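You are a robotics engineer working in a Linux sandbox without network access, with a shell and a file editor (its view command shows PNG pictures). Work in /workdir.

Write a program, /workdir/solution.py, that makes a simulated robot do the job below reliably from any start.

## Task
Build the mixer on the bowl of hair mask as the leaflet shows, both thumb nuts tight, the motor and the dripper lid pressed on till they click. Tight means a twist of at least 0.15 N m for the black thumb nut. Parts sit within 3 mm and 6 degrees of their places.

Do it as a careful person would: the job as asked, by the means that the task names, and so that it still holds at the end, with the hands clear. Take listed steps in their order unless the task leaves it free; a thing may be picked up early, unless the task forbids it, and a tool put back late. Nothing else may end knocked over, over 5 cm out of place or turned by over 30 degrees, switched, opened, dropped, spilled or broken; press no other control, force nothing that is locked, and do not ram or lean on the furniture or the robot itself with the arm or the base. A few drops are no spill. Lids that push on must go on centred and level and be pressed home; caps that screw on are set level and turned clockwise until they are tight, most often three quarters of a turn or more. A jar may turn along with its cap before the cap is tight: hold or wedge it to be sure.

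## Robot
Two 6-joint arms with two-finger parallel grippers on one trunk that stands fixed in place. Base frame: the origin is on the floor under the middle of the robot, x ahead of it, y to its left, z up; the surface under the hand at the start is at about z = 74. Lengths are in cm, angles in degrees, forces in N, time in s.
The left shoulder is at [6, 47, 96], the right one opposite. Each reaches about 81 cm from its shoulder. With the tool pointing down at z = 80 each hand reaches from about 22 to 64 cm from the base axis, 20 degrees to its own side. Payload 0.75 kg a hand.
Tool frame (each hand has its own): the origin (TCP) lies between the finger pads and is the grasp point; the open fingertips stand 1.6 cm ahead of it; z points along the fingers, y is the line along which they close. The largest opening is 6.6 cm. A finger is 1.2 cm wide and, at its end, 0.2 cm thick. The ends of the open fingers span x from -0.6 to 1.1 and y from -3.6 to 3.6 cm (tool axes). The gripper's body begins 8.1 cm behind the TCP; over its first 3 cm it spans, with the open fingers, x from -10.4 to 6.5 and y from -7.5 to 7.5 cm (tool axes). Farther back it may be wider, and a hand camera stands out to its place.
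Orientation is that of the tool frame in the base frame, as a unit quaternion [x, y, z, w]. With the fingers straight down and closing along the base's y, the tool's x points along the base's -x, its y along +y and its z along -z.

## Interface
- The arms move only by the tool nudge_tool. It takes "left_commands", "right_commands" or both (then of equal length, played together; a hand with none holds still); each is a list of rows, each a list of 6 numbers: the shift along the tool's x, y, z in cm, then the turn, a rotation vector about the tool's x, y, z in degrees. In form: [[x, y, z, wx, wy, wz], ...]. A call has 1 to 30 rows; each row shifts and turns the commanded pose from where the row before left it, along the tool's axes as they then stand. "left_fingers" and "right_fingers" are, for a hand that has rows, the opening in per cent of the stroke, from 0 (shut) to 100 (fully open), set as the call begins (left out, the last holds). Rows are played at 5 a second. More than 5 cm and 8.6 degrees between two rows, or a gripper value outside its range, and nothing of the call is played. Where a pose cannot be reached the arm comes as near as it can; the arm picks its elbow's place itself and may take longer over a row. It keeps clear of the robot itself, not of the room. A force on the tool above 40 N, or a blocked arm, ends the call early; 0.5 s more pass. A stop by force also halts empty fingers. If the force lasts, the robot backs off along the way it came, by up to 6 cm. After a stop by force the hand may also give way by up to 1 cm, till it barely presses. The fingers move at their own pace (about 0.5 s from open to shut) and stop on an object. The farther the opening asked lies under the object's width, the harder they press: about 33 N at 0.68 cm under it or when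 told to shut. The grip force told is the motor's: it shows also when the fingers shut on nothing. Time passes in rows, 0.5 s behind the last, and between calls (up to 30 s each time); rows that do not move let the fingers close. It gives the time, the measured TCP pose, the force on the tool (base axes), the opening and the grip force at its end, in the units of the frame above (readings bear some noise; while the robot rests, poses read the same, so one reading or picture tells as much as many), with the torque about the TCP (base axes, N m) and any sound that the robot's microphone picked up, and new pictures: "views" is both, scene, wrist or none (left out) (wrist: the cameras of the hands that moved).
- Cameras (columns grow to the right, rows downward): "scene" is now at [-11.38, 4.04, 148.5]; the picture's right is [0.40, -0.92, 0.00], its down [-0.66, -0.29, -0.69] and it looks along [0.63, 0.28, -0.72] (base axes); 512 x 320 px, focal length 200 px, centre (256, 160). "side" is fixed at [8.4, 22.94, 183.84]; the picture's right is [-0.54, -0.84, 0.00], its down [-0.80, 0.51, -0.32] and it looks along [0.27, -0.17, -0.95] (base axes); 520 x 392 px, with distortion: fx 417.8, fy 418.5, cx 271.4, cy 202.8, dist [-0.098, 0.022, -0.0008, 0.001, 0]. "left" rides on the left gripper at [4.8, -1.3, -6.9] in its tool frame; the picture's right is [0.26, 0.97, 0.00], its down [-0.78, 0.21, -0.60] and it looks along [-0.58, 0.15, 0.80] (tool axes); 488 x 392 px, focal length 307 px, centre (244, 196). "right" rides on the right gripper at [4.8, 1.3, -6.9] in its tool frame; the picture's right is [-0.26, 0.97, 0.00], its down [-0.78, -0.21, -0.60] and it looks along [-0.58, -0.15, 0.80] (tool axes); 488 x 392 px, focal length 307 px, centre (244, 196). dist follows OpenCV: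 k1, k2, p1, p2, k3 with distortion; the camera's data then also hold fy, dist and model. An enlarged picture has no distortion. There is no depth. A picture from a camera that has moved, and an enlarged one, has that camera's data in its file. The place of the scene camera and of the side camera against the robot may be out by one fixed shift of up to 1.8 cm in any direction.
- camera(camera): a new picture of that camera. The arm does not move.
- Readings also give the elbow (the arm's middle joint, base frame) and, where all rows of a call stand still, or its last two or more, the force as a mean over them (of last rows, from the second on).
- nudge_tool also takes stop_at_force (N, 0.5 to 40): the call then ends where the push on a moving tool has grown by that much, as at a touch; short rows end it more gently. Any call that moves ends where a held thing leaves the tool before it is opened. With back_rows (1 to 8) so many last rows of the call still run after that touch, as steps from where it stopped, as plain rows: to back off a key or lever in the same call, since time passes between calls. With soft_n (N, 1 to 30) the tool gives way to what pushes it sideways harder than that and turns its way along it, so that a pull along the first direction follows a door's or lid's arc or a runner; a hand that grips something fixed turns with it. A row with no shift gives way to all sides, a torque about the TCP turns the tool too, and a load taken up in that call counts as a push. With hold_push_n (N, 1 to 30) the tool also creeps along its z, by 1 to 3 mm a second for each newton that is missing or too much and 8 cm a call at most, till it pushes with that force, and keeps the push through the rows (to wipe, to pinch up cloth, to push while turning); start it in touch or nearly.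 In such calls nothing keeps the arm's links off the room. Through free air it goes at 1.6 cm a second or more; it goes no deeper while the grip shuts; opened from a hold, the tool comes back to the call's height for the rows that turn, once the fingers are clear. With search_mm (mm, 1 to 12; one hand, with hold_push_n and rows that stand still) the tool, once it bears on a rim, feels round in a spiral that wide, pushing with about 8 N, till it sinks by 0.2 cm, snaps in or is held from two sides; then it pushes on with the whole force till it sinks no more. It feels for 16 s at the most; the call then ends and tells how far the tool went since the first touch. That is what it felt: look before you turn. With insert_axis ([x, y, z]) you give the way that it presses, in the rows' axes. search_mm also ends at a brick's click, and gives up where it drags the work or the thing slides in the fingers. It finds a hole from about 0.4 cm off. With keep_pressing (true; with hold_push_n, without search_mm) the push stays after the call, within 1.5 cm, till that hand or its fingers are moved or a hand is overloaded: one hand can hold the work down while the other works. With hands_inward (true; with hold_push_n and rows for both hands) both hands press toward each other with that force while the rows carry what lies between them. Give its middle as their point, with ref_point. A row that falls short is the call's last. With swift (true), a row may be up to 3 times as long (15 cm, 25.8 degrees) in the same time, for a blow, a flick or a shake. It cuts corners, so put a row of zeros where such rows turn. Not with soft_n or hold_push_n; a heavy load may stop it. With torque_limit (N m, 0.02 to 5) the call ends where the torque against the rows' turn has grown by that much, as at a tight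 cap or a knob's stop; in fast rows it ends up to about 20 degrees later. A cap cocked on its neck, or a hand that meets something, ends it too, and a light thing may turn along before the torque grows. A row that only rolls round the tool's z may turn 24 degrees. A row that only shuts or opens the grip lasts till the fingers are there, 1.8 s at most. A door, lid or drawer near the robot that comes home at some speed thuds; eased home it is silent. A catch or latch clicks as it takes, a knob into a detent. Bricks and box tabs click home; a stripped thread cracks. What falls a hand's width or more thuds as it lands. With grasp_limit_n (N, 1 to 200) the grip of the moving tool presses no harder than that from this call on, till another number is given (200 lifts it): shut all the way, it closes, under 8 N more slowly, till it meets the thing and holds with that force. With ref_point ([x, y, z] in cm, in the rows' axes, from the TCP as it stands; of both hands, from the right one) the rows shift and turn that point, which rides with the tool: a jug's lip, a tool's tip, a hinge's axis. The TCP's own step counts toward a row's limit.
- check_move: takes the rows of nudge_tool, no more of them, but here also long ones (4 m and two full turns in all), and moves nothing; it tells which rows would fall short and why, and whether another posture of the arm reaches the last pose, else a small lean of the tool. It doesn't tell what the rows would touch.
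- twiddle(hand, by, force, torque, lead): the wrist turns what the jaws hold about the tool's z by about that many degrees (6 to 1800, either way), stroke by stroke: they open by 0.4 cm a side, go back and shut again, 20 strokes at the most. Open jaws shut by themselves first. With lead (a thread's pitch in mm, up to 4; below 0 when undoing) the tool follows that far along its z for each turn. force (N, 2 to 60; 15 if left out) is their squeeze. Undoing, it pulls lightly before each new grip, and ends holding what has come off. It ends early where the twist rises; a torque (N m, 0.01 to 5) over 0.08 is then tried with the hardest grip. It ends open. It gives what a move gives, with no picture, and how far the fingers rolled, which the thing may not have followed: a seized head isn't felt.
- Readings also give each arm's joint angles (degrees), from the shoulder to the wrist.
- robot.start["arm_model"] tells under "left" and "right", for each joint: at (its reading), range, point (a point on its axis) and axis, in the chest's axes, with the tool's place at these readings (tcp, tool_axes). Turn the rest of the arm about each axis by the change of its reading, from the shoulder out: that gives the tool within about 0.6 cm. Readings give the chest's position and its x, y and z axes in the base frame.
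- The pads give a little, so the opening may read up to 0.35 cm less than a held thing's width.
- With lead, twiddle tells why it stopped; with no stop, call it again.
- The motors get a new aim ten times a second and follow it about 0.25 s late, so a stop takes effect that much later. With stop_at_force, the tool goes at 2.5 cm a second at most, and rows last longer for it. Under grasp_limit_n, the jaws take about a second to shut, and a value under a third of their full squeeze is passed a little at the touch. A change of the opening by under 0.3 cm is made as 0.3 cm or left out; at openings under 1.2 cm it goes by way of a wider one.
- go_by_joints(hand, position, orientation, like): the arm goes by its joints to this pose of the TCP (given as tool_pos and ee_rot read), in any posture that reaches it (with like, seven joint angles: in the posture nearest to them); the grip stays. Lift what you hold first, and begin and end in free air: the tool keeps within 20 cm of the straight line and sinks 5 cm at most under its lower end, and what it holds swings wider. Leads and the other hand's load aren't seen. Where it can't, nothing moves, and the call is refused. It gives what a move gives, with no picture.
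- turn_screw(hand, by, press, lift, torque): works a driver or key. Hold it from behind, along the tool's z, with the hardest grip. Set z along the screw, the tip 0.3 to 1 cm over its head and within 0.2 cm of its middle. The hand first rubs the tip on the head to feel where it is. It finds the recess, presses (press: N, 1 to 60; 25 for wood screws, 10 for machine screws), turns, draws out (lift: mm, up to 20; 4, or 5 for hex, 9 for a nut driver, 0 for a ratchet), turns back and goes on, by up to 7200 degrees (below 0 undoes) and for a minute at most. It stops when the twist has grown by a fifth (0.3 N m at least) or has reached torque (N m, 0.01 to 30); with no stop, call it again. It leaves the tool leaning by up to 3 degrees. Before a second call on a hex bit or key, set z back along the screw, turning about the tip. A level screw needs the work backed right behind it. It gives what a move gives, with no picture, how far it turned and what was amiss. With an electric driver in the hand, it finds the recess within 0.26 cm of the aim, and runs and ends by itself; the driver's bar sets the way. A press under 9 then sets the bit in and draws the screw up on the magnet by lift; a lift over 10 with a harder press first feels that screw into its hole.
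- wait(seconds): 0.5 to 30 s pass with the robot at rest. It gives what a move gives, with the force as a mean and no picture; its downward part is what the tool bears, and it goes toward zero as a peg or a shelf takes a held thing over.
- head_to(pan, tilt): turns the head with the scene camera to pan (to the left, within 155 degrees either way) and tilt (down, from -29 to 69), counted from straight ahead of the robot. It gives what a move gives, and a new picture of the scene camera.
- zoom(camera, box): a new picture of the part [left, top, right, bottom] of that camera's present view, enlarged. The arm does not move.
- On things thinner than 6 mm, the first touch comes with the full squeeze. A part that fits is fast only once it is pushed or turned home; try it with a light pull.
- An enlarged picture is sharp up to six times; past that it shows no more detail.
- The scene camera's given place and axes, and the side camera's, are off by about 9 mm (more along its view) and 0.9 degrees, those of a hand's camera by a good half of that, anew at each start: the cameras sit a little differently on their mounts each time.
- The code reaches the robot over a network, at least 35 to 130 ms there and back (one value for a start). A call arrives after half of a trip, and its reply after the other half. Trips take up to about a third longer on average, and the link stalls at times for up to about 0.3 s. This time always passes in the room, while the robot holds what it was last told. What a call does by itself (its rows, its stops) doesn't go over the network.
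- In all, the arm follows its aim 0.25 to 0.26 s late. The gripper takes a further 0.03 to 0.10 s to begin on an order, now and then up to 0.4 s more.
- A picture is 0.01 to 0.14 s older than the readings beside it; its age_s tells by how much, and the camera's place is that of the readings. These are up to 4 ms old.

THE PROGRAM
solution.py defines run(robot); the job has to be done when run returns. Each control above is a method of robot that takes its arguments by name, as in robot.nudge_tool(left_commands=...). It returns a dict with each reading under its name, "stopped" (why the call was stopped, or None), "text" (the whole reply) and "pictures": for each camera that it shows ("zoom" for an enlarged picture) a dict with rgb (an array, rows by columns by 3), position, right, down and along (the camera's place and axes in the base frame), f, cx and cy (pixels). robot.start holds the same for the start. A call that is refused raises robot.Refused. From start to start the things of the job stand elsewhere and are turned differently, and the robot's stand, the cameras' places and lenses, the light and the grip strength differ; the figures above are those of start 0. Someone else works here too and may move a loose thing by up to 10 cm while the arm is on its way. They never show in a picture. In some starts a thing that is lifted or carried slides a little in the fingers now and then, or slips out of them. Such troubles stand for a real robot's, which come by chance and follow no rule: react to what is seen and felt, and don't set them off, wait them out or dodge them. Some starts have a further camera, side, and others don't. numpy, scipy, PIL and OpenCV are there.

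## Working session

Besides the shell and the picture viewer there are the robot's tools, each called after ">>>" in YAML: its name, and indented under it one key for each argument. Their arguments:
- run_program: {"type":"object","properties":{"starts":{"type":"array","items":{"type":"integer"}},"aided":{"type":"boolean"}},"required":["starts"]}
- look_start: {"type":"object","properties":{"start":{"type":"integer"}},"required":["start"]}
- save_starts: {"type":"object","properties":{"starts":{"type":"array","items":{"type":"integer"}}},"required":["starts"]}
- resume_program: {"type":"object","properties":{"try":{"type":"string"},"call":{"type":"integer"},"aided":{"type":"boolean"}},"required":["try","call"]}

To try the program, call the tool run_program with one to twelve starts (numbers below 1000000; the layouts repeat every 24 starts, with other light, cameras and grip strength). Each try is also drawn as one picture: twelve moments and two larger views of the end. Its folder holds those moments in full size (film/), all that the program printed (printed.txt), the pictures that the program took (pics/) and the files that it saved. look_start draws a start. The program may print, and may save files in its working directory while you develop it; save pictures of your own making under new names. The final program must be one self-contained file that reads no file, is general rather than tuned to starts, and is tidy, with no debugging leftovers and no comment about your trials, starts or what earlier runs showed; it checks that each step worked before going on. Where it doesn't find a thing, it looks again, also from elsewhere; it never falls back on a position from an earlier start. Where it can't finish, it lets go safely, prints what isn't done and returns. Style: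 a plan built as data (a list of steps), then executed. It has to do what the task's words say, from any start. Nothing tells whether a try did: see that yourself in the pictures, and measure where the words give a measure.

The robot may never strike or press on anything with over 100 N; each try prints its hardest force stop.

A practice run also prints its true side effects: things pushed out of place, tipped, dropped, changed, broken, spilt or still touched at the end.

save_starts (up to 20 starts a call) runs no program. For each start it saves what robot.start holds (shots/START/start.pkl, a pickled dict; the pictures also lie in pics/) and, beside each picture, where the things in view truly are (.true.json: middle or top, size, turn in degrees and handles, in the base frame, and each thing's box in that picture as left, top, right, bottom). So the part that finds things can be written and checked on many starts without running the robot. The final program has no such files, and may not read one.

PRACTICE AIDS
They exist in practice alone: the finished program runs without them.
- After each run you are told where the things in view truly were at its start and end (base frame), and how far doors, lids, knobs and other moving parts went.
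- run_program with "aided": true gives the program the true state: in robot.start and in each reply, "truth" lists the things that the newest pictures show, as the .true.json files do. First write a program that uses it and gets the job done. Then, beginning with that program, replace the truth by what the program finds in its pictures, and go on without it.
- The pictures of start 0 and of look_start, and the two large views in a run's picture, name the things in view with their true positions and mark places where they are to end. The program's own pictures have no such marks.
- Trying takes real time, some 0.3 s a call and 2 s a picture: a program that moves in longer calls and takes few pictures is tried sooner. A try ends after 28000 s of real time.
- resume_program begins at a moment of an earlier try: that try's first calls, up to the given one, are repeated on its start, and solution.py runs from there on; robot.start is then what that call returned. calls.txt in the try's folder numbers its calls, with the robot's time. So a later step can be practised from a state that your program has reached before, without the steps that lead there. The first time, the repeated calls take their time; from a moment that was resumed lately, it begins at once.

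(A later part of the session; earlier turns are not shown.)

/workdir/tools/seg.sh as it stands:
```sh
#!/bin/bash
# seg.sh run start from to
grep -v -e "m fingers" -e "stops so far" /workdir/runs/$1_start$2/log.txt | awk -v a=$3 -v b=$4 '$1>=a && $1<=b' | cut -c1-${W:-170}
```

```bash
cd /workdir && W=190 tools/seg.sh 054 115 905 1003
```

```text
 905   settle [ 0.07  0.04  0.1   0.35  0.01 -0.3 ]
 906   sink to 0.45 at 0.23 aside [0. 0.] off [ 0.1  -0.09  0.    0.09  0.28 -0.35] F [-2.5, -3.9, 2.5] gap 3.78
 907   press 10 F [-4.6, -8.3, 13.4] at [ 0.06 -0.12  0.08 -0.29  0.54 -0.44]
 908    ! nudge_tool  ['heard: snap']
 908   press 15 F [11.3, 19.2, 21.8] at [-0.05 -0.29  0.01 -0.64  0.88 -0.35]
 910   fingers right 5.0 -> 4.98 0.0
 912   m r dripper score 0.87 seen 45 step [ 0.05  0.3   0.08 -0.09  0.12 -0.85] chi 32 true [-0.23  0.28  0.08] tilt 0.6/0
 912   m r cover score 0.57 seen 36 step [-0.   -0.04  0.    0.08 -0.23 -0.11] chi 2 true [-0.1   0.35  0.  ] tilt 0.3/0
 912   m r thumb nut score 0.53 seen 15 step [ 0.01  0.01 -0.01  0.05 -0.03  0.01] chi 0 true [-0.14  0.24  0.07] tilt 0.3/0
 912   m r thumb nut score 0.66 seen 65 step [ 0.04  0.07 -0.03 -0.07 -0.18 -0.04] chi 1 true [-0.08  0.31  0.05] tilt 0.4/0
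 913   m r dripper lid score 0.80 seen 284 step [ 0.04 -0.1   0.01  0.18 -0.23  0.08] chi 0 true [-0.21  0.31  0.07] tilt 0.2/0
 913 SEAT dripper lid [0.02 0.04 0.35]
 913 CHECKPOINT dripper lid call 913 real 4195 cpu 380 robot 1695.7
 913 STEP dripper lid clicked
 913 CHECKPOINT dripper lid clicked call 913 real 4195 cpu 380 robot 1695.7
 913 STEP drip pin
 913  travel right [ -5. -15. 100.   0.  85.   4.] short -0.0
 914  travel left [41. 23. 74.  1. 82. 12.] short -0.5
 916   m l dripper lid score 0.85 seen 309 step [-0.02  0.   -0.01  0.12 -0.04 -0.12] chi 0 true [-0.24  0.32  0.07] tilt 0.1/0
 916   m l bowl score 0.41 seen 29 step [ 0.    0.06 -0.06  0.01 -0.09  0.01] chi 2 true [-0.14  0.28  0.05] tilt 0.4/0
 916   m l lid score 0.50 seen 58 step [ 0.03 -0.07 -0.08  0.1   0.07 -0.13] chi 2 true [-0.15  0.26  0.06] tilt 0.2/0
 916   m l cover score 0.64 seen 112 step [ 0.    0.05  0.    0.18 -0.01  0.33] chi 3 true [-0.11  0.3   0.  ] tilt 0.2/0
 916   m l dripper score 0.82 seen 28 step [ 0.    0.09  0.07  0.03  0.   -0.09] chi 6 true [-0.2   0.28  0.06] tilt 0.4/0
 916   m l thumb nut score 0.71 seen 79 step [-0.1   0.01  0.09  0.03 -0.17 -0.05] chi 1 true [-0.15  0.19  0.06] tilt 0.2/0
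 916  travel left [-20. -15. 100.   0.  85.  12.] short -0.5
 917  travel right [24. 48. 47. 12. 78. 22.] short -0.4
 920  travel right [ 49.  52.  43. -32.  87.  52.] short -0.2
 922   m r drip pin score 0.65 seen 70 step [-0.13 -0.04  0.31 -0.04 -0.24 -0.06] chi 1 true [-0.23  0.21 -0.09] tilt 0.2/0
 922   m r drip pin score 0.76 seen 73 step [ 0.16 -0.14 -0.04 -0.04  0.05  2.46] chi 4 true [-0.27  0.2   0.04] tilt 0.2/0
 922   m r drip pin score 0.65 seen 70 step [-0.13 -0.04  0.31 -0.04 -0.24 -0.06] chi 1 true [-0.23  0.21 -0.09] tilt 0.2/0
 922   m r drip pin score 0.76 seen 73 step [ 0.16 -0.14 -0.04 -0.04  0.05  2.46] chi 4 true [-0.27  0.2   0.04] tilt 0.2/0
 922 IDENT drip pin [ 60.23 -17.3   78.74] tilt 0 true [-0.27  0.2   0.04] 0
 922 PICK right drip pin pitch -60 w 1.5 at [ 60.23 -17.3   78.74]
 922  travel right [ 49.  53.  69. -72.  63. -66.] short -0.2
 924   m r drip pin score 0.67 seen 75 step [-0.01  0.   -0.05 -0.02 -0.18 -0.09] chi 1 true [-0.27  0.2   0.04] tilt 0.4/0
 928   settle [ 0.11  0.05  0.12  0.32 -0.46 -0.23]
 930   fingers right 0 -> 1.34 33.1
 932   m r drip pin score 0.68 seen 54 step [-0.05 -0.03  0.13 -0.69  0.56  0.  ] chi 1 true [-0.34  0.2   0.1 ] tilt 0.6/0
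 932  travel right [ 52.  50.  44.  47.  41. 123.] short -0.1
 934 FIT right drip pin pitch -60
 938   settle [ 0.09  0.2   0.27  0.66 -0.69  0.5 ]
 939   m r drip pin score 0.71 seen 55 step [-0.02 -0.02  0.03 -0.03  0.38  0.01] chi 0 true [-0.07  0.33  0.05] tilt 0.7/0
 940   m r dripper lid score 0.46 seen 29 step [0.09 0.   0.01 0.01 0.   0.04] chi 0 true [-0.21  0.3   0.05] tilt 0.1/0
 942   settle [-0.01 -0.03  0.08 -0.15 -0.48  0.39]
 943   sink to 5.53 at 5.31 aside [0. 0.] off [-0.09 -0.02 -0.    0.09 -0.36  0.43] F [3.5, 3.5, 3.5] gap 1.34
 944   sink to 4.86 at 5.16 aside [0. 0.] off [-0.1   0.17 -0.    0.53 -0.31  0.45] F [-8.4, -12.0, 2.6] gap 1.34
 945   sink to 4.41 at 4.36 aside [0. 0.] off [ 0.01  0.   -0.    0.29 -0.27  0.54] F [-1.0, -3.2, 3.4] gap 1.34
 946   sink to 3.91 at 3.85 aside [0. 0.] off [ 0.04  0.06 -0.    0.21 -0.34  0.48] F [-0.5, -1.4, 3.7] gap 1.34
 947   m r drip pin score 0.70 seen 55 step [-0.   -0.01  0.01 -0.14  0.11 -0.  ] chi 0 true [-0.17  0.3   0.14] tilt 0.3/0
 948   m r dripper lid score 0.26 seen 59 step [ 0.   -0.01  0.04 -0.05  0.08 -0.02] chi 0 true [-0.21  0.3   0.05] tilt 0.1/0
 948   m r dripper lid score 0.51 seen 31 step [-0.05  3.23 -0.06 -9.52 -4.98 -4.5 ] chi 6 true [-0.12  3.56 -0.09] tilt 10.8/0
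 949 MISHAP drip pin: the drip pin has missed its place
 950   fingers right 0 -> 1.34 33.1
 950 PUT AWAY right
 951   m r drip pin score 0.71 seen 55 step [-0.01  0.    0.01  0.12  0.15  0.01] chi 0 true [-0.21  0.26  0.14] tilt 0.7/1
 951  travel right [12. 52. 57. 63. 70. 79.] short -0.2
 952 FIT right drip pin put away pitch -61
 954   settle [ 0.    0.1  -0.21 -0.17 -0.13  0.35]
 955   m r drip pin score 0.69 seen 55 step [-0.   -0.01  0.01 -0.09  0.08 -0.  ] chi 0 true [-0.4   0.14  0.11] tilt 0.4/1
 956   m r board with holders score 0.73 seen 156 step [ 0.05  0.09  0.05 -0.24  0.08  0.58] chi 3
 960   settle [-0.06 -0.06 -0.16 -0.1   0.36  0.1 ]
 961   sink to 5.29 at 4.95 aside [0. 0.] off [-0.15 -0.06  0.   -0.13  0.68  0.17] F [-9.6, -3.4, 4.1] gap 1.34
 962   sink to 4.50 at 4.48 aside [0. 0.] off [-0.15 -0.04  0.   -0.03  0.34  0.23] F [2.2, -1.5, 4.0] gap 1.34
 963   sink to 4.03 at 3.79 aside [0. 0.] off [-0.21 -0.06  0.   -0.04  0.57  0.15] F [-11.7, -4.1, 4.6] gap 1.34
 964   m r drip pin score 0.67 seen 55 step [-0.01  0.    0.    0.06  0.15  0.  ] chi 0 true [-0.42  0.11  0.11] tilt 0.7/1
 965   m r board with holders score 0.69 seen 156 step [-0.11  0.03  0.01 -0.14 -0.23 -0.37] chi 6
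 966   sink to 3.28 at 3.23 aside [0. 0.] off [ 0.05 -0.05  0.   -0.13  0.04  0.14] F [16.1, 3.2, -5.7] gap 1.34
 967   sink to 2.78 at 2.66 aside [0. 0.] off [-0.05  0.02 -0.    0.05  0.13  0.27] F [-0.8, -0.7, 3.9] gap 1.34
 968   sink to 2.21 at 2.18 aside [0. 0.] off [-0.06  0.01 -0.    0.15 -0.07  0.42] F [2.2, 0.4, 3.8] gap 1.34
 969   sink to 1.73 at 1.61 aside [0. 0.] off [-0.08  0.02 -0.    0.32 -0.17  0.24] F [3.2, -0.1, 3.9] gap 1.34
 970   sink to 1.16 at 0.90 aside [0. 0.] off [ 0.06 -0.02  0.    0.04  0.04  0.37] F [-17.9, -5.0, 5.3] gap 1.34
 971   sink to 0.45 at 0.13 aside [0. 0.] off [-0.1  -0.01 -0.    0.11  0.24  0.46] F [-11.5, -3.9, 5.3] gap 1.34
 972   sink to -0.25 at 0.00 aside [0. 0.] off [-0.02  0.12 -0.    0.57  0.29  0.2 ] F [-17.5, -4.9, 9.8] gap 1.34
 974   fingers right 2.5 -> 2.52 0.1
 975 STEP dripper
 975  travel right [ -5. -15. 100.   0.  85.  71.] short -0.2
 976  travel left [34. 20. 76.  1. 83.  4.] short -0.5
 978   m FAIL l lid score 0.11 seen 123 step [  1.69  -1.01   0.22   0.34  -0.46 -16.48] chi 13 true [0.7  1.98 0.03] tilt 0.2/0
 978   m FAIL l lid score 0.11 seen 123 step [  1.68  -1.01   0.21  -0.25  -1.45 -16.46] chi 10 true [0.7  1.98 0.03] tilt 0.2/0
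 978   m FAIL l lid score 0.11 seen 123 step [  1.68  -1.     0.21  -0.27  -1.91 -16.43] chi 7 true [0.7  1.98 0.03] tilt 0.2/0
 978   m FAIL l lid score 0.07 seen 170 step [ 2.16 -0.71  0.21  0.34 -0.58 16.91] chi 2 true [0.7  1.98 0.03] tilt 0.2/0
 978   m FAIL l bowl score 0.01 seen 71 step [ 0.2  -0.5   0.12 -0.01 -0.12 -3.47] chi 1 true [0.6  1.82 0.02] tilt 0.5/0
 978   m FAIL l cover score 0.46 seen 239 step [-0.95 -1.59  0.    0.22 -0.06  5.35] chi 56 true [ 0.83  1.87 -0.03] tilt 0.2/0
 978   m l motor score 0.65 seen 136 step [-1.07 -1.36  0.11  0.11 -0.28  1.73] chi 51 true [-0.    0.16 -0.02] tilt 0.5/0
 978   m FAIL l dripper lid score 0.04 seen 288 step [-0.07 -0.12  0.08 -0.76 -0.55  0.91] chi 1 true [-0.38  3.37 -0.53] tilt 19.7/0
 978   m l thumb nut score 0.75 seen 172 step [0.25 0.   0.12 0.11 0.1  3.52] chi 3 true [-0.13  0.25  0.04] tilt 0.2/0
 978   m l thumb nut score 0.60 seen 181 step [-0.11 -0.07  0.05 -0.    0.31  0.64] chi 2 true [-0.1   0.23  0.07] tilt 0.1/0
 978  travel left [ 12.  35.  59.  27. 100. -46.] short -0.5
 980   m l lid score 0.44 seen 110 step [ 0.04  0.13 -0.02 -1.04  0.19 -0.1 ] chi 22 true [-0.06  0.39  0.01] tilt 0.5/0
 980   m l lid score 0.44 seen 110 step [ 0.04  0.12 -0.03 -1.2   0.22 -0.17] chi 7 true [-0.08  0.44  0.05] tilt 0.9/0
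 980   m l bowl score 0.61 seen 44 step [-0.05 -0.1  -0.    1.52 -0.33  0.37] chi 15 true [-0.06  0.32  0.02] tilt 1.2/0
 980   m l cover score 0.58 seen 216 step [ 0.   -0.13  0.01  0.39 -0.07 -0.14] chi 20 true [-0.05  0.37 -0.01] tilt 0.2/0
 980   m l motor score 0.82 seen 90 step [-0.01  0.01  0.06  0.2  -0.03  0.36] chi 3 true [-0.06  0.26  0.08] tilt 0.2/0
 980   m FAIL l dripper lid score 0.04 seen 296 step [ 0.06 -0.02 -0.1   0.15 -0.07 -0.2 ] chi 1 true [-0.53  3.32 -0.57] tilt 23.4/0
 980   m l thumb nut score 0.60 seen 239 step [-0.01 -0.02  0.1   0.34 -0.09  0.33] chi 10 true [-0.01  0.3   0.06] tilt 0.2/0
 980  travel left [ 46.  32.  66.  -9.  93. -13.] short -0.5
 982   m FAIL l dripper score 0.02 seen 108 step [-0.17 -0.14  0.31  0.87  1.14  0.41] chi 7 true [-0.26  1.75 -0.23] tilt 23.8/0
 982   m FAIL l dripper score 0.10 seen 136 step [ 0.23 -1.53 -0.05 -1.95 -2.16  4.85] chi 22 true [-0.26  1.75 -0.23] tilt 23.8/0
 982   m FAIL l dripper score 0.30 seen 134 step [ 1.08 -2.26  0.93  8.25 -6.3  13.55] chi 14 true [-0.26  1.75 -0.23] tilt 23.8/0
 982   m FAIL l dripper score 0.38 seen 165 step [ 0.39 -1.54  2.06 19.78 -8.59 -5.19] chi 20 true [-0.26  1.75 -0.23] tilt 23.8/0
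 982   m l bowl score 0.50 seen 28 step [ 0.05 -0.06 -0.08  0.03  0.24  0.02] chi 2 true [-0.02  0.35  0.05] tilt 1.2/0
 982   m l lid score 0.35 seen 73 step [-0.05  0.01  0.2  -0.07  0.06 -0.1 ] chi 3 true [-0.01  0.39  0.06] tilt 0.2/0
 982   m l cover score 0.50 seen 77 step [-0.04 -0.03 -0.07 -0.06  0.14  0.1 ] chi 8 true [-0.02  0.36 -0.  ] tilt 0.1/0
 982   m FAIL l dripper lid score 0.02 seen 313 step [-0.    0.01  0.    0.05 -0.73 -0.88] chi 0 true [-0.49  3.28 -0.56] tilt 23.2/0
 982   m l thumb nut score 0.63 seen 164 step [-0.13 -0.09  0.16 -0.13  0.01  0.15] chi 5 true [-0.04  0.28  0.06] tilt 0.3/0
 982  travel left [ 36.   8. 104.   4.  52. -54.] short -0.4
 984   m l lid score 0.41 seen 49 step [-0.03  0.05  0.06 -0.08 -0.11 -0.  ] chi 1 true [-0.05  0.38  0.04] tilt 0.3/0
 984   m l cover score 0.72 seen 52 step [ 0.01 -0.04 -0.01  0.29  0.24 -0.06] chi 4 true [-0.03  0.35  0.  ] tilt 0.0/0
 984   m FAIL l dripper lid score 0.04 seen 301 step [-0.03 -0.   -0.07  0.5  -0.36 -0.77] chi 1 true [-0.51  3.26 -0.56] tilt 23.2/0
 984   m l thumb nut score 0.65 seen 110 step [-0.03  0.01  0.04  0.19 -0.11  0.05] chi 1 true [-0.04  0.28  0.07] tilt 0.1/0
 984  travel left [  37.   25.   76.    1.   79. -113.] short -0.3
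 986   m l lid score 0.37 seen 37 step [-0.01  0.    0.07 -0.02 -0.   -0.  ] chi 0 true [-0.07  0.35  0.05] tilt 0.3/0
 986   m l cover score 0.90 seen 26 step [ 0.   -0.01 -0.03 -0.    0.   -0.1 ] chi 0 true [-0.05  0.33  0.01] tilt 0.0/0
 986   m FAIL l dripper lid score 0.01 seen 308 step [ 0.04 -0.05  0.06  0.43  0.28 -0.04] chi 0 true [-0.53  3.25 -0.56] tilt 23.1/0
 986   m l thumb nut score 0.57 seen 78 step [-0.01 -0.    0.03 -0.29 -0.09  0.07] chi 2 true [-0.06  0.27  0.06] tilt 0.3/0
 986  travel left [  63.   35.   73.  -41.   89. -110.] short -0.4
 988   m FAIL l dripper score 0.12 seen 114 step [ 0.45  0.01 -0.17 -1.58 -0.53  0.31] chi 12 true [-0.3   1.71 -0.23] tilt 23.8/0
 988   m FAIL l dripper score 0.13 seen 120 step [ 0.5   0.06 -0.36 -2.12 -2.26  2.35] chi 9 true [-0.3   1.71 -0.23] tilt 23.8/0
 988   m FAIL l dripper score 0.13 seen 253 step [ 0.13 -3.08  0.2  -2.49  8.99  8.85] chi 9 true [-0.3   1.71 -0.23] tilt 23.8/0
 988   m FAIL l dripper score 0.16 seen 184 step [  0.66  -1.1    0.42 -10.55  14.05   5.35] chi 3 true [-0.3   1.71 -0.23] tilt 23.8/0
 988   m l bowl score 0.53 seen 36 step [ 0.07  0.1   0.17  0.59 -0.5   0.06] chi 10 true [-0.02  0.38  0.07] tilt 1.7/0
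 988   m l lid score 0.41 seen 103 step [-0.09 -0.22  0.06  0.2  -0.16  0.51] chi 9 true [-0.11  0.27  0.03] tilt 0.4/0
 988   m l cover score 0.65 seen 65 step [ 0.01  0.08 -0.08 -0.1  -0.06 -0.42] chi 7 true [-0.11  0.28 -0.01] tilt 0.2/0
 988   m FAIL l dripper lid score 0.03 seen 306 step [-0.08 -0.15  0.04  0.15  0.01  0.31] chi 2 true [-0.59  3.17 -0.59] tilt 23.2/0
 988   m l thumb nut score 0.72 seen 256 step [-0.01 -0.    0.03 -0.04  0.07 -0.02] chi 1 true [-0.14  0.19  0.04] tilt 0.3/0
 988 MISHAP dripper: the dripper is not where it was thought to be
 988  travel left [-20. -15. 100.   0.  85. -90.] short -0.5
1002   m h cover score 0.61 seen 188 step [ 0.24 -0.19 -0.38  0.59  0.34  0.58] chi 2 true [-0.27  0.13 -0.01] tilt 0.2/0
1002 FOLLOW BOWL False [46.87 19.1  78.5 ] -51
1002   spot dripper MISSING [0.04 0.03 0.01]
1002 STEP dripper
1002  travel left [ 51.  24.  76. -29.  85. -65.] short -0.5
```

```bash
cd /workdir && W=170 tools/seg.sh 054 101 66 175 | grep -v -e settle -e "m FAIL l bowl"
```

```text
  66   m l beater score 0.49 seen 136 step [-0.01 -0.01 -0.1  -0.01  0.01 -0.01] chi 0 true [ 0.28 -0.55 -0.08] tilt 0.0/0
  66   m l beater score 0.42 seen 185 step [ 0.02 -0.01  0.13 -0.   -0.03  0.75] chi 8 true [ 0.3  -0.55  0.02] tilt 0.1/0
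  66   m FAIL l beater score 0.12 seen 237 step [ 0.05 -0.04 -0.24 -1.79  0.83  0.26] chi 1 true [ 0.31 -1.21 -3.84] tilt 81.8/0
  66   m FAIL l beater score 0.18 seen 234 step [ -0.3   -0.27   0.01 -25.34  -4.09   3.99] chi 10 true [ 0.31 -1.21 -3.84] tilt 81.8/0
  66   m FAIL l beater score 0.07 seen 244 step [ 0.03  0.03  0.17 -0.26 -0.22 -0.22] chi 0 true [ 0.78 -1.58 -4.29] tilt 87.9/0
  66   m FAIL l beater score 0.07 seen 190 step [ 0.37  0.83 -1.85 13.99 12.64  4.32] chi 8 true [ 0.78 -1.58 -4.29] tilt 87.9/0
  66   m FAIL l beater score 0.06 seen 236 step [-0.1  -0.04 -0.53 -0.97 -1.58  0.15] chi 1 true [-1.36 -0.62 -4.54] tilt 101.9/0
  66   m FAIL l beater score 0.07 seen 196 step [ 0.12  0.07 -0.58  3.9  -1.85  0.76] chi 1 true [-1.36 -0.62 -4.54] tilt 101.9/0
  66   m FAIL l beater score 0.06 seen 244 step [ 0.01 -0.   -0.31  0.98 -2.09  0.58] chi 0 true [ 0.21 -0.24 -3.64] tilt 114.3/0
  66   m FAIL l beater score 0.08 seen 249 step [-0.26 -0.31 -0.45 -9.71 -8.71 -5.3 ] chi 5 true [ 0.21 -0.24 -3.64] tilt 114.3/0
  66   m FAIL l beater score 0.07 seen 257 step [ 0.51  0.31 -0.47 14.74  0.2  -6.71] chi 6 true [-0.42 -1.18 -2.95] tilt 68.0/0
  66   m FAIL l beater score 0.21 seen 190 step [ -0.9   -0.24  -1.4  -20.31  -2.84   1.76] chi 25 true [-0.42 -1.18 -2.95] tilt 68.0/0
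  66   m FAIL l beater score 0.09 seen 246 step [ 0.38  0.28  0.1  11.27  7.22 -6.21] chi 4 true [-0.27 -1.05 -3.89] tilt 81.2/0
  66   m FAIL l beater score 0.11 seen 234 step [ 0.03  0.05 -0.13  0.23 -0.25 -0.64] chi 0 true [-0.27 -1.05 -3.89] tilt 81.2/0
  66   m l beater score 0.49 seen 136 step [-0.01 -0.01 -0.1  -0.01  0.01 -0.01] chi 0 true [ 0.28 -0.55 -0.08] tilt 0.0/0
  66   m l beater score 0.42 seen 185 step [ 0.02 -0.01  0.13 -0.   -0.03  0.75] chi 8 true [ 0.3  -0.55  0.02] tilt 0.1/0
  66 IDENT beater [35.   37.55 80.02] tilt 0 true [ 0.3  -0.55  0.02] 0
  66 PICK left beater pitch -15 w 0.6 at [35.   37.55 80.02]
  66  travel left [ 17.  13. 116.   0.  65.   3.] short -0.4
  68   m l beater score 0.42 seen 124 step [-0.01 -0.02  0.01 -0.16  0.23  0.9 ] chi 3 true [ 0.29 -0.56  0.02] tilt 0.1/0
  68   m l beater score 0.42 seen 124 step [-0.01 -0.02  0.   -0.16  0.23  0.91] chi 1 true [ 0.29 -0.57  0.02] tilt 0.2/0
  68   m l beater score 0.42 seen 124 step [-0.01 -0.02 -0.   -0.17  0.24  0.91] chi 0 true [ 0.29 -0.57  0.01] tilt 0.3/0
  68   m l beater score 0.42 seen 124 step [-0.01 -0.02 -0.   -0.17  0.24  0.89] chi 0 true [ 0.29 -0.57  0.01] tilt 0.3/0
  72   fingers left 0 -> 0.46 33.0
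  74   m l beater score 0.47 seen 115 step [ 0.03  0.01 -0.03  0.09  0.    0.59] chi 0 true [ 0.29 -0.57 -0.01] tilt 0.3/0
  74  travel left [32. 36. 73. -1. 84. -0.] short -0.2
  75 FIT left beater 1 pitch -15
  78   m l beater score 0.57 seen 115 step [ 0.   -0.    0.03 -0.07 -0.16  0.51] chi 1 true [ 0.29 -0.61  0.08] tilt 0.3/0
  79   m l bowl score 0.51 seen 250 step [ 0.02 -0.02  0.03 -0.05  0.   -1.24] chi 1 true [ 0.28 -0.63  0.01] tilt 0.1/0
  84   sink to 2.34 at 2.36 aside [0. 0.] off [-0.06  0.01 -0.   -0.13 -0.16 -0.2 ] F [1.0, -0.8, 4.1] gap 0.46
  85   sink to 1.89 at 1.97 aside [0. 0.] off [ 0.03  0.06  0.    0.17 -0.02 -0.11] F [-10.8, 7.0, 2.3] gap 0.46
  86   sink to 1.44 at 1.41 aside [0. 0.] off [-0.13  0.03 -0.    0.15  0.23  0.03] F [-0.3, 0.0, 3.7] gap 0.46
  87   sink to 0.96 at 0.99 aside [0. 0.] off [-0.12  0.02 -0.    0.14  0.23 -0.06] F [2.1, -0.8, 3.0] gap 0.46
  88   sink to 0.51 at 0.58 aside [0. 0.] off [-0.1  -0.   -0.    0.13  0.24 -0.19] F [1.0, -1.4, 4.1] gap 0.46
  89   sink to 0.06 at 0.09 aside [0. 0.] off [-0.05 -0.04 -0.    0.04  0.14  0.19] F [0.8, -0.7, 4.4] gap 0.46
  90   sink to -0.25 at -0.18 aside [0. 0.] off [0.01 0.03 0.   0.   0.03 0.2 ] F [1.3, -1.0, 3.5] gap 0.46
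  92   fingers left 1.6 -> 1.56 0.0
  94   m l bowl score 0.30 seen 224 step [-0.03  0.    0.05 -0.52  0.21 -0.  ] chi 10 true [ 0.25 -0.63  0.01] tilt 0.1/0
  94   m l bowl score 0.37 seen 228 step [-0.02  0.02  0.05 -1.73  0.6  -5.34] chi 48 true [ 0.27 -0.61  0.02] tilt 1.2/0
  94   m l bowl score 0.42 seen 234 step [ 0.02  0.04  0.03 -2.44  1.74 -6.26] chi 23 true [ 0.31 -0.59  0.02] tilt 2.8/0
  94   m l bowl score 0.55 seen 296 step [ 0.01  0.06  0.02 -2.04  2.52 55.86] chi 9 true [ 0.2  -0.51  0.03] tilt 3.0/0
  95   m FAIL l beater score 0.05 seen 134 step [ 0.55  0.28 -0.11 -1.33  1.42  4.23] chi 8 true [-1.13  1.16  0.11] tilt 2.9/0
  95   m FAIL l beater score 0.05 seen 135 step [ 0.54  0.28 -0.09 -1.37  1.15  5.93] chi 8 true [-1.13  1.16  0.11] tilt 2.9/0
  95   m FAIL l beater score 0.05 seen 135 step [ 0.54  0.28 -0.09 -1.37  1.15  5.93] chi 8 true [-1.13  1.16  0.11] tilt 2.9/0
  95   m FAIL l beater score 0.05 seen 135 step [ 0.54  0.28 -0.09 -1.37  1.15  5.93] chi 8 true [-1.13  1.16  0.11] tilt 2.9/0
  95  travel left [35. 29. 76. -4. 88.  3.] short -0.1
  97   m FAIL l beater score 0.04 seen 142 step [ 0.1  -0.06  0.04  0.06 -1.26 -1.91] chi 2 true [-1.13  1.16  0.11] tilt 2.9/0
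  97   m FAIL l beater score 0.04 seen 140 step [ 0.11 -0.06  0.02 -0.05 -1.26 -1.72] chi 1 true [-1.13  1.16  0.11] tilt 2.9/0
  97   m FAIL l beater score 0.04 seen 140 step [ 0.11 -0.06  0.02 -0.05 -1.26 -1.72] chi 1 true [-1.13  1.16  0.11] tilt 2.9/0
  97   m FAIL l beater score 0.04 seen 140 step [ 0.11 -0.06  0.02 -0.05 -1.26 -1.72] chi 1 true [-1.13  1.16  0.11] tilt 2.9/0
  97   m l bowl score 0.51 seen 245 step [ 0.13 -0.11 -0.09 -0.14 -0.33 -1.05] chi 18 true [ 0.15 -0.68  0.01] tilt 3.0/0
  97  travel left [ 8. 38. 74. 33. 96.  1.] short -0.2
  99   m FAIL l beater score 0.18 seen 159 step [ 0.1   0.48  0.14 -2.53 -1.05  4.87] chi 7 true [-1.15  0.98  0.08] tilt 2.9/0
  99   m FAIL l beater score 0.17 seen 152 step [ 0.15  0.44  0.06 -2.55 -2.72 -6.4 ] chi 9 true [-1.15  0.98  0.08] tilt 2.9/0
  99   m FAIL l beater score 0.17 seen 152 step [ 0.15  0.44  0.06 -2.55 -2.72 -6.4 ] chi 9 true [-1.15  0.98  0.08] tilt 2.9/0
  99   m FAIL l beater score 0.17 seen 152 step [ 0.15  0.44  0.06 -2.55 -2.72 -6.4 ] chi 9 true [-1.15  0.98  0.08] tilt 2.9/0
  99  travel left [ 27.   2. 119.   5.  43. -39.] short -0.1
 101   m FAIL l beater score 0.10 seen 214 step [ 0.14 -0.12 -0.13  1.32  1.93  1.04] chi 1 true [-1.15  0.98  0.08] tilt 2.9/0
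 101   m FAIL l beater score 0.16 seen 200 step [-0.39  0.26 -0.07  3.63 -4.87 -6.41] chi 16 true [-1.15  0.98  0.08] tilt 2.9/0
 101   m FAIL l beater score 0.16 seen 200 step [-0.39  0.26 -0.07  3.63 -4.87 -6.41] chi 16 true [-1.15  0.98  0.08] tilt 2.9/0
 101   m FAIL l beater score 0.16 seen 200 step [-0.39  0.26 -0.07  3.63 -4.87 -6.41] chi 16 true [-1.15  0.98  0.08] tilt 2.9/0
 101  travel left [ 48.  35.  72. -21.  94.  18.] short -0.2
 103   m FAIL l beater score 0.08 seen 210 step [-0.08 -0.06  0.14  0.82 -0.66  1.27] chi 1 true [-1.15  0.98  0.08] tilt 2.9/0
 103   m FAIL l beater score 0.07 seen 210 step [-0.1  -0.07  0.16  0.86 -0.73  1.17] chi 1 true [-1.15  0.98  0.08] tilt 2.9/0
 103   m FAIL l beater score 0.07 seen 210 step [-0.1  -0.07  0.16  0.86 -0.73  1.17] chi 1 true [-1.15  0.98  0.08] tilt 2.9/0
 103   m FAIL l beater score 0.07 seen 210 step [-0.1  -0.07  0.16  0.86 -0.73  1.17] chi 1 true [-1.15  0.98  0.08] tilt 2.9/0
 103   m l bowl score 0.51 seen 231 step [-0.06 -0.05  0.15  0.61 -0.87 -0.46] chi 24 true [ 0.14 -0.68  0.04] tilt 2.5/0
 103 MISHAP beater 1: the beater is not where it was thought to be
 103  travel left [-20. -15. 100.   0.  85.  18.] short -0.3
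 117 FOLLOW BOWL False [42.84 21.92 78.44] 65
 117   spot lid [50.76 44.8  77.55] tilt 0 true [ 0.26 -0.8   0.05] 0 [0.56 0.56 0.19]
 117   spot cover [43.19 -1.72 77.2 ] tilt 0 true [-0.01 -0.72  0.  ] 0 [0.68 0.68 0.21]
 117   spot motor [ 44.7  -19.65  77.04] tilt 90 true [-0.1  -0.65  0.04] 90 [0.59 0.58 0.32]
 117   spot dripper [56.66 -1.96 77.9 ] tilt 0 true [ 0.06 -0.76 -0.  ] 0 [0.66 0.65 0.37]
 117   spot orange gear [33.91 -6.47 75.6 ] tilt 0 true [ 0.01 -0.67  0.  ] 0 [0.43 0.42 0.42]
 117   spot orange gear [33.06  2.31 75.6 ] tilt 0 true [ 0.06 -0.69  0.  ] 0 [0.41 0.4  0.4 ]
 117   spot blue gear [ 29.27 -21.5   75.9 ] tilt 24 true [-0.13 -0.5   0.1 ] 23 [0.36 0.36 0.24]
 117   spot dripper lid [ 59.87 -20.11  75.56] tilt 0 true [-0.03 -0.71  0.06] 0 [0.52 0.51 0.39]
 117   spot thumb nut [ 36.24 -17.44  75.8 ] tilt 0 true [-0.06 -0.64  0.  ] 0 [0.64 0.64 0.35]
 117   spot thumb nut [ 48.39 -11.41  75.8 ] tilt 0 true [-0.01 -0.71  0.  ] 0 [0.61 0.61 0.38]
 117   spot bush [35.62 66.08 74.7 ] tilt 0 true [ 0.42 -0.72  0.  ] 0 [0.57 0.56 0.42]
 117   spot bush [27.4  53.25 75.11] tilt 91 true [ 0.3  -0.75  0.11] 90 [0.51 0.51 0.4 ]
 117   spot beater [37.32 49.44 80.  ] tilt 0 true [ 0.32 -0.76  0.  ] 0 [0.41 0.41 0.34]
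 117   spot beater [48.51 23.49 79.2 ] tilt 0 true [ 3.61  0.39 -1.1 ] 0 [0.27 0.21 0.2 ]
 117 STEP beater 1
 117  travel left [38. 28. 73. -3. 92.  6.] short -0.5
 119   m l bowl score 0.48 seen 500 step [-0.02  0.02 -0.03  0.33 -0.15  0.5 ] chi 3 true [ 0.12 -0.67  0.04] tilt 2.4/0
 119  travel left [-2. 22. 93. -3. 94. -4.] short -0.4
 121   spot lid [50.62 44.95 77.54] tilt 0 true [ 0.12 -0.65  0.04] 0 [0.63 0.63 0.38]
 121   spot bush [35.51 66.19 74.71] tilt 0 true [ 0.31 -0.61  0.01] 0 [0.69 0.68 0.52]
 121   spot beater [37.23 49.61 80.  ] tilt 0 true [ 0.23 -0.59  0.  ] 0 [0.4  0.32 0.14]
 122  travel left [-20.  -4. 125.  14.  64. -30.] short -0.3
 124   m l beater score 0.46 seen 143 step [-0.    0.   -0.03  0.02  0.03  0.04] chi 0 true [ 0.24 -0.6  -0.02] tilt 0.0/0
 124   m l beater score 0.45 seen 189 step [-0.01  0.02  0.08 -0.05 -0.13 -0.24] chi 2 true [ 0.24 -0.6  -0.  ] tilt 0.0/0
 124   m FAIL l beater score 0.11 seen 251 step [-0.05  0.03 -0.87  0.44  8.73 -0.82] chi 1 true [ 1.24 -0.57 -2.27] tilt 73.7/0
 124   m FAIL l beater score 0.10 seen 230 step [ -0.28  -0.26  -0.61 -12.28   7.99  -9.58] chi 5 true [ 1.24 -0.57 -2.27] tilt 73.7/0
 124   m FAIL l beater score 0.06 seen 229 step [-0.08  0.02 -0.19  0.13  0.3   0.41] chi 0 true [-0.91 -0.23 -3.74] tilt 94.5/0
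 124   m FAIL l beater score 0.07 seen 213 step [ 0.34 -0.25  0.63  8.   -6.64 -3.76] chi 2 true [-0.91 -0.23 -3.74] tilt 94.5/0
 124   m FAIL l beater score 0.03 seen 239 step [-0.04 -0.01  0.41 -0.04 -5.59 -1.69] chi 1 true [ 1.06 -0.89 -3.7 ] tilt 103.8/0
 124   m FAIL l beater score 0.10 seen 252 step [-0.18  0.06  0.59 -1.61 -0.56  0.3 ] chi 1 true [ 1.06 -0.89 -3.7 ] tilt 103.8/0
 124   m FAIL l beater score 0.05 seen 232 step [0.26 0.21 0.21 3.67 0.78 0.76] chi 1 true [ 0.32 -1.21 -3.33] tilt 93.9/0
 124   m FAIL l beater score 0.09 seen 207 step [ 0.03 -0.01 -0.08  1.09  1.47  0.98] chi 0 true [ 0.32 -1.21 -3.33] tilt 93.9/0
 124   m FAIL l beater score 0.08 seen 229 step [ -0.06  -0.15   0.21 -16.01   2.85  -3.86] chi 4 true [-0.5  -0.26 -3.45] tilt 95.9/0
 124   m FAIL l beater score 0.06 seen 224 step [ 0.13  0.09  0.02  0.16 -4.38 -2.71] chi 1 true [-0.5  -0.26 -3.45] tilt 95.9/0
 124   m l beater score 0.46 seen 143 step [-0.    0.   -0.03  0.02  0.03  0.04] chi 0 true [ 0.24 -0.6  -0.02] tilt 0.0/0
 124   m l beater score 0.45 seen 189 step [-0.01  0.02  0.08 -0.05 -0.13 -0.24] chi 2 true [ 0.24 -0.6  -0.  ] tilt 0.0/0
 124 IDENT beater [37.24 49.6  80.  ] tilt 0 true [ 0.24 -0.6  -0.  ] 0
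 124 PICK left beater pitch 0 w 0.6 at [37.24 49.6  80.  ]
 124  travel left [ -5.   4. 126.  -2.  48.   4.] short -0.4
 126   m l beater score 0.46 seen 180 step [ 0.01 -0.    0.    0.07 -0.06 -0.63] chi 1 true [ 0.25 -0.6  -0.  ] tilt 0.1/0
 130   fingers left 0 -> 0.46 33.1
 132   m l beater score 0.43 seen 172 step [-0.06 -0.01  0.04  0.07 -0.21 -0.03] chi 0 true [ 0.17 -0.54  0.01] tilt 0.4/0
 132  travel left [30. 22. 95.  1. 60. -2.] short -0.0
 133 FIT left beater 1 pitch 0
 135   m l beater score 0.43 seen 170 step [-0.01  0.    0.02  0.02 -0.01  0.87] chi 2 true [ 0.09 -0.56  0.08] tilt 2.3/2
 136   m l bowl score 0.43 seen 253 step [ 0.05  0.03 -0.12 -0.02 -0.11 -0.76] chi 2 true [ 0.14 -0.64  0.01] tilt 2.4/0
 138   sink to 2.35 at 2.28 aside [0. 0.] off [ 0.05  0.04 -0.    0.13 -0.14  0.12] F [0.4, -0.2, 4.7] gap 0.46
 139   sink to 1.83 at 1.78 aside [0. 0.] off [ 0.02  0.06 -0.    0.17 -0.03  0.13] F [0.1, 0.1, 4.2] gap 0.46
 140   sink to 1.33 at 1.30 aside [0. 0.] off [ 0.01  0.04 -0.    0.03 -0.11  0.15] F [0.7, -0.7, 5.4] gap 0.46
 141   sink to 0.85 at 0.82 aside [0. 0.] off [ 0.01  0.03 -0.    0.04 -0.12  0.16] F [0.5, -1.1, 4.2] gap 0.46
 142   sink to 0.37 at 0.28 aside [0. 0.] off [ 0.    0.06 -0.    0.05 -0.12  0.18] F [0.9, -0.8, 4.5] gap 0.46
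 143   sink to -0.17 at 0.14 aside [0. 0.] off [ 0.04  0.01 -0.    0.05 -0.12  0.18] F [-4.7, 2.5, 10.6] gap 0.46
 144   sink to -0.25 at 0.13 aside [0. 0.] off [ 0.05 -0.05  0.   -0.17 -0.06  0.18] F [-4.8, 3.6, 10.8] gap 0.46
 146   fingers left 1.6 -> 1.56 0.0
 148   m l bowl score 0.52 seen 219 step [ 0.1  -0.03 -0.06  0.09  0.01 -1.79] chi 5 true [ 0.22 -0.67  0.01] tilt 2.3/0
 149   m l beater score 0.43 seen 168 step [-0.26 -0.04  0.14  2.35 -0.42  1.69] chi 4 true [ 0.14 -0.69  0.04] tilt 0.3/0
 149   m l beater score 0.43 seen 168 step [-0.26 -0.04  0.14  2.35 -0.42  1.68] chi 3 true [ 0.14 -0.69  0.05] tilt 0.3/0
 149 SEAT beater [0.16 0.11 2.19]
 149 CHECKPOINT beater 1 call 149 real 1125 cpu 183 robot 357.9
 149 STEP beater 2
 149  travel left [37. 11. 99. -1. 68.  4.] short -0.2
 151   m l bowl score 0.44 seen 466 step [-0.06 -0.07 -0.04  0.71 -0.43  1.29] chi 22 true [ 0.15 -0.73  0.  ] tilt 2.0/0
 151   m l bowl score 0.46 seen 463 step [-0.07 -0.07 -0.03  1.08 -0.49  1.84] chi 18 true [ 0.14 -0.72  0.01] tilt 1.5/0
 151   m l beater score 0.51 seen 177 step [ 0.16  0.02 -0.15  0.02  0.   -0.89] chi 8 true [ 0.12 -0.74  0.08] tilt 0.3/0
 151  travel left [30. 22. 88. -1. 68. -2.] short -0.4
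 153   spot beater MISSING [0.14 0.08]
 153   spot beater MISSING [0.26 0.23 0.21]
 153 MISHAP beater 2: the beater is not where it was thought to be
 153  travel left [-20. -15. 100.   0.  85.  -2.] short -0.4
 167 FOLLOW BOWL False [42.87 21.87 78.39] 64
 167   spot lid [50.76 44.79 77.56] tilt 0 true [ 0.26 -0.81  0.06] 0 [0.56 0.56 0.19]
 167   spot cover [43.19 -1.73 77.2 ] tilt 0 true [-0.01 -0.73  0.  ] 0 [0.68 0.68 0.22]
 167   spot motor [ 44.7  -19.66  77.04] tilt 90 true [-0.1  -0.66  0.04] 90 [0.59 0.59 0.31]
 167   spot dripper [56.66 -1.97 77.9 ] tilt 0 true [ 0.06 -0.77 -0.  ] 0 [0.66 0.66 0.4 ]
 167   spot orange gear [33.91 -6.47 75.6 ] tilt 0 true [ 0.01 -0.67  0.  ] 0 [0.44 0.43 0.43]
 167   spot orange gear [33.06  2.3  75.6 ] tilt 0 true [ 0.06 -0.7   0.  ] 0 [0.4  0.4  0.39]
 167   spot blue gear [ 29.27 -21.51  75.89] tilt 24 true [-0.13 -0.51  0.09] 23 [0.36 0.35 0.25]
 167   spot dripper lid [ 59.87 -20.12  75.56] tilt 0 true [-0.03 -0.72  0.06] 0 [0.52 0.52 0.39]
 167   spot thumb nut [ 36.25 -17.44  75.8 ] tilt 0 true [-0.05 -0.64  0.  ] 0 [0.65 0.64 0.4 ]
 167   spot thumb nut [ 48.39 -11.41  75.8 ] tilt 0 true [-0.01 -0.71  0.  ] 0 [0.6  0.59 0.38]
 167   spot bush [35.63 66.07 74.7 ] tilt 0 true [ 0.43 -0.73  0.  ] 0 [0.57 0.57 0.42]
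 167   spot bush [27.41 53.24 75.11] tilt 91 true [ 0.31 -0.76  0.11] 90 [0.51 0.5  0.4 ]
 167   spot beater MISSING [0.22 0.22 0.21]
 167 STEP beater 2
 167  travel left [30. 26. 78.  6. 88. -3.] short -0.5
 169   m l bowl score 0.54 seen 426 step [-0.03  0.04 -0.01  0.1  -0.24  1.24] chi 4 true [ 0.14 -0.69 -0.01] tilt 2.0/0
 169   m l beater score 0.52 seen 119 step [ 0.09  0.01 -0.1   0.01  0.11 -1.21] chi 8 true [ 0.14 -0.69  0.04] tilt 0.2/0
 169 SEARCH beater
 169  travel left [18. 43. 58.  6. 65. 13.] short -0.2
 171   spot beater MISSING [0.23 0.23 0.22]
 171  travel left [ 8. 42. 58. -2. 78.  5.] short -0.1
 173   spot beater [55.71 40.83 79.98] tilt 15 true [12.11 16.23 -0.52] 0 [0.31 0.25 0.22]
 173  travel left [ 1. 36. 64.  9. 89. -2.] short -0.2
 175   spot beater MISSING [0.16 0.15 0.14]
 175   spot beater MISSING [0.24 0.22 0.18]
 175 MISHAP beater 2: the beater is not where it was thought to be
 175  travel left [-20. -15. 100.   0.  85.  -2.] short -0.4
```

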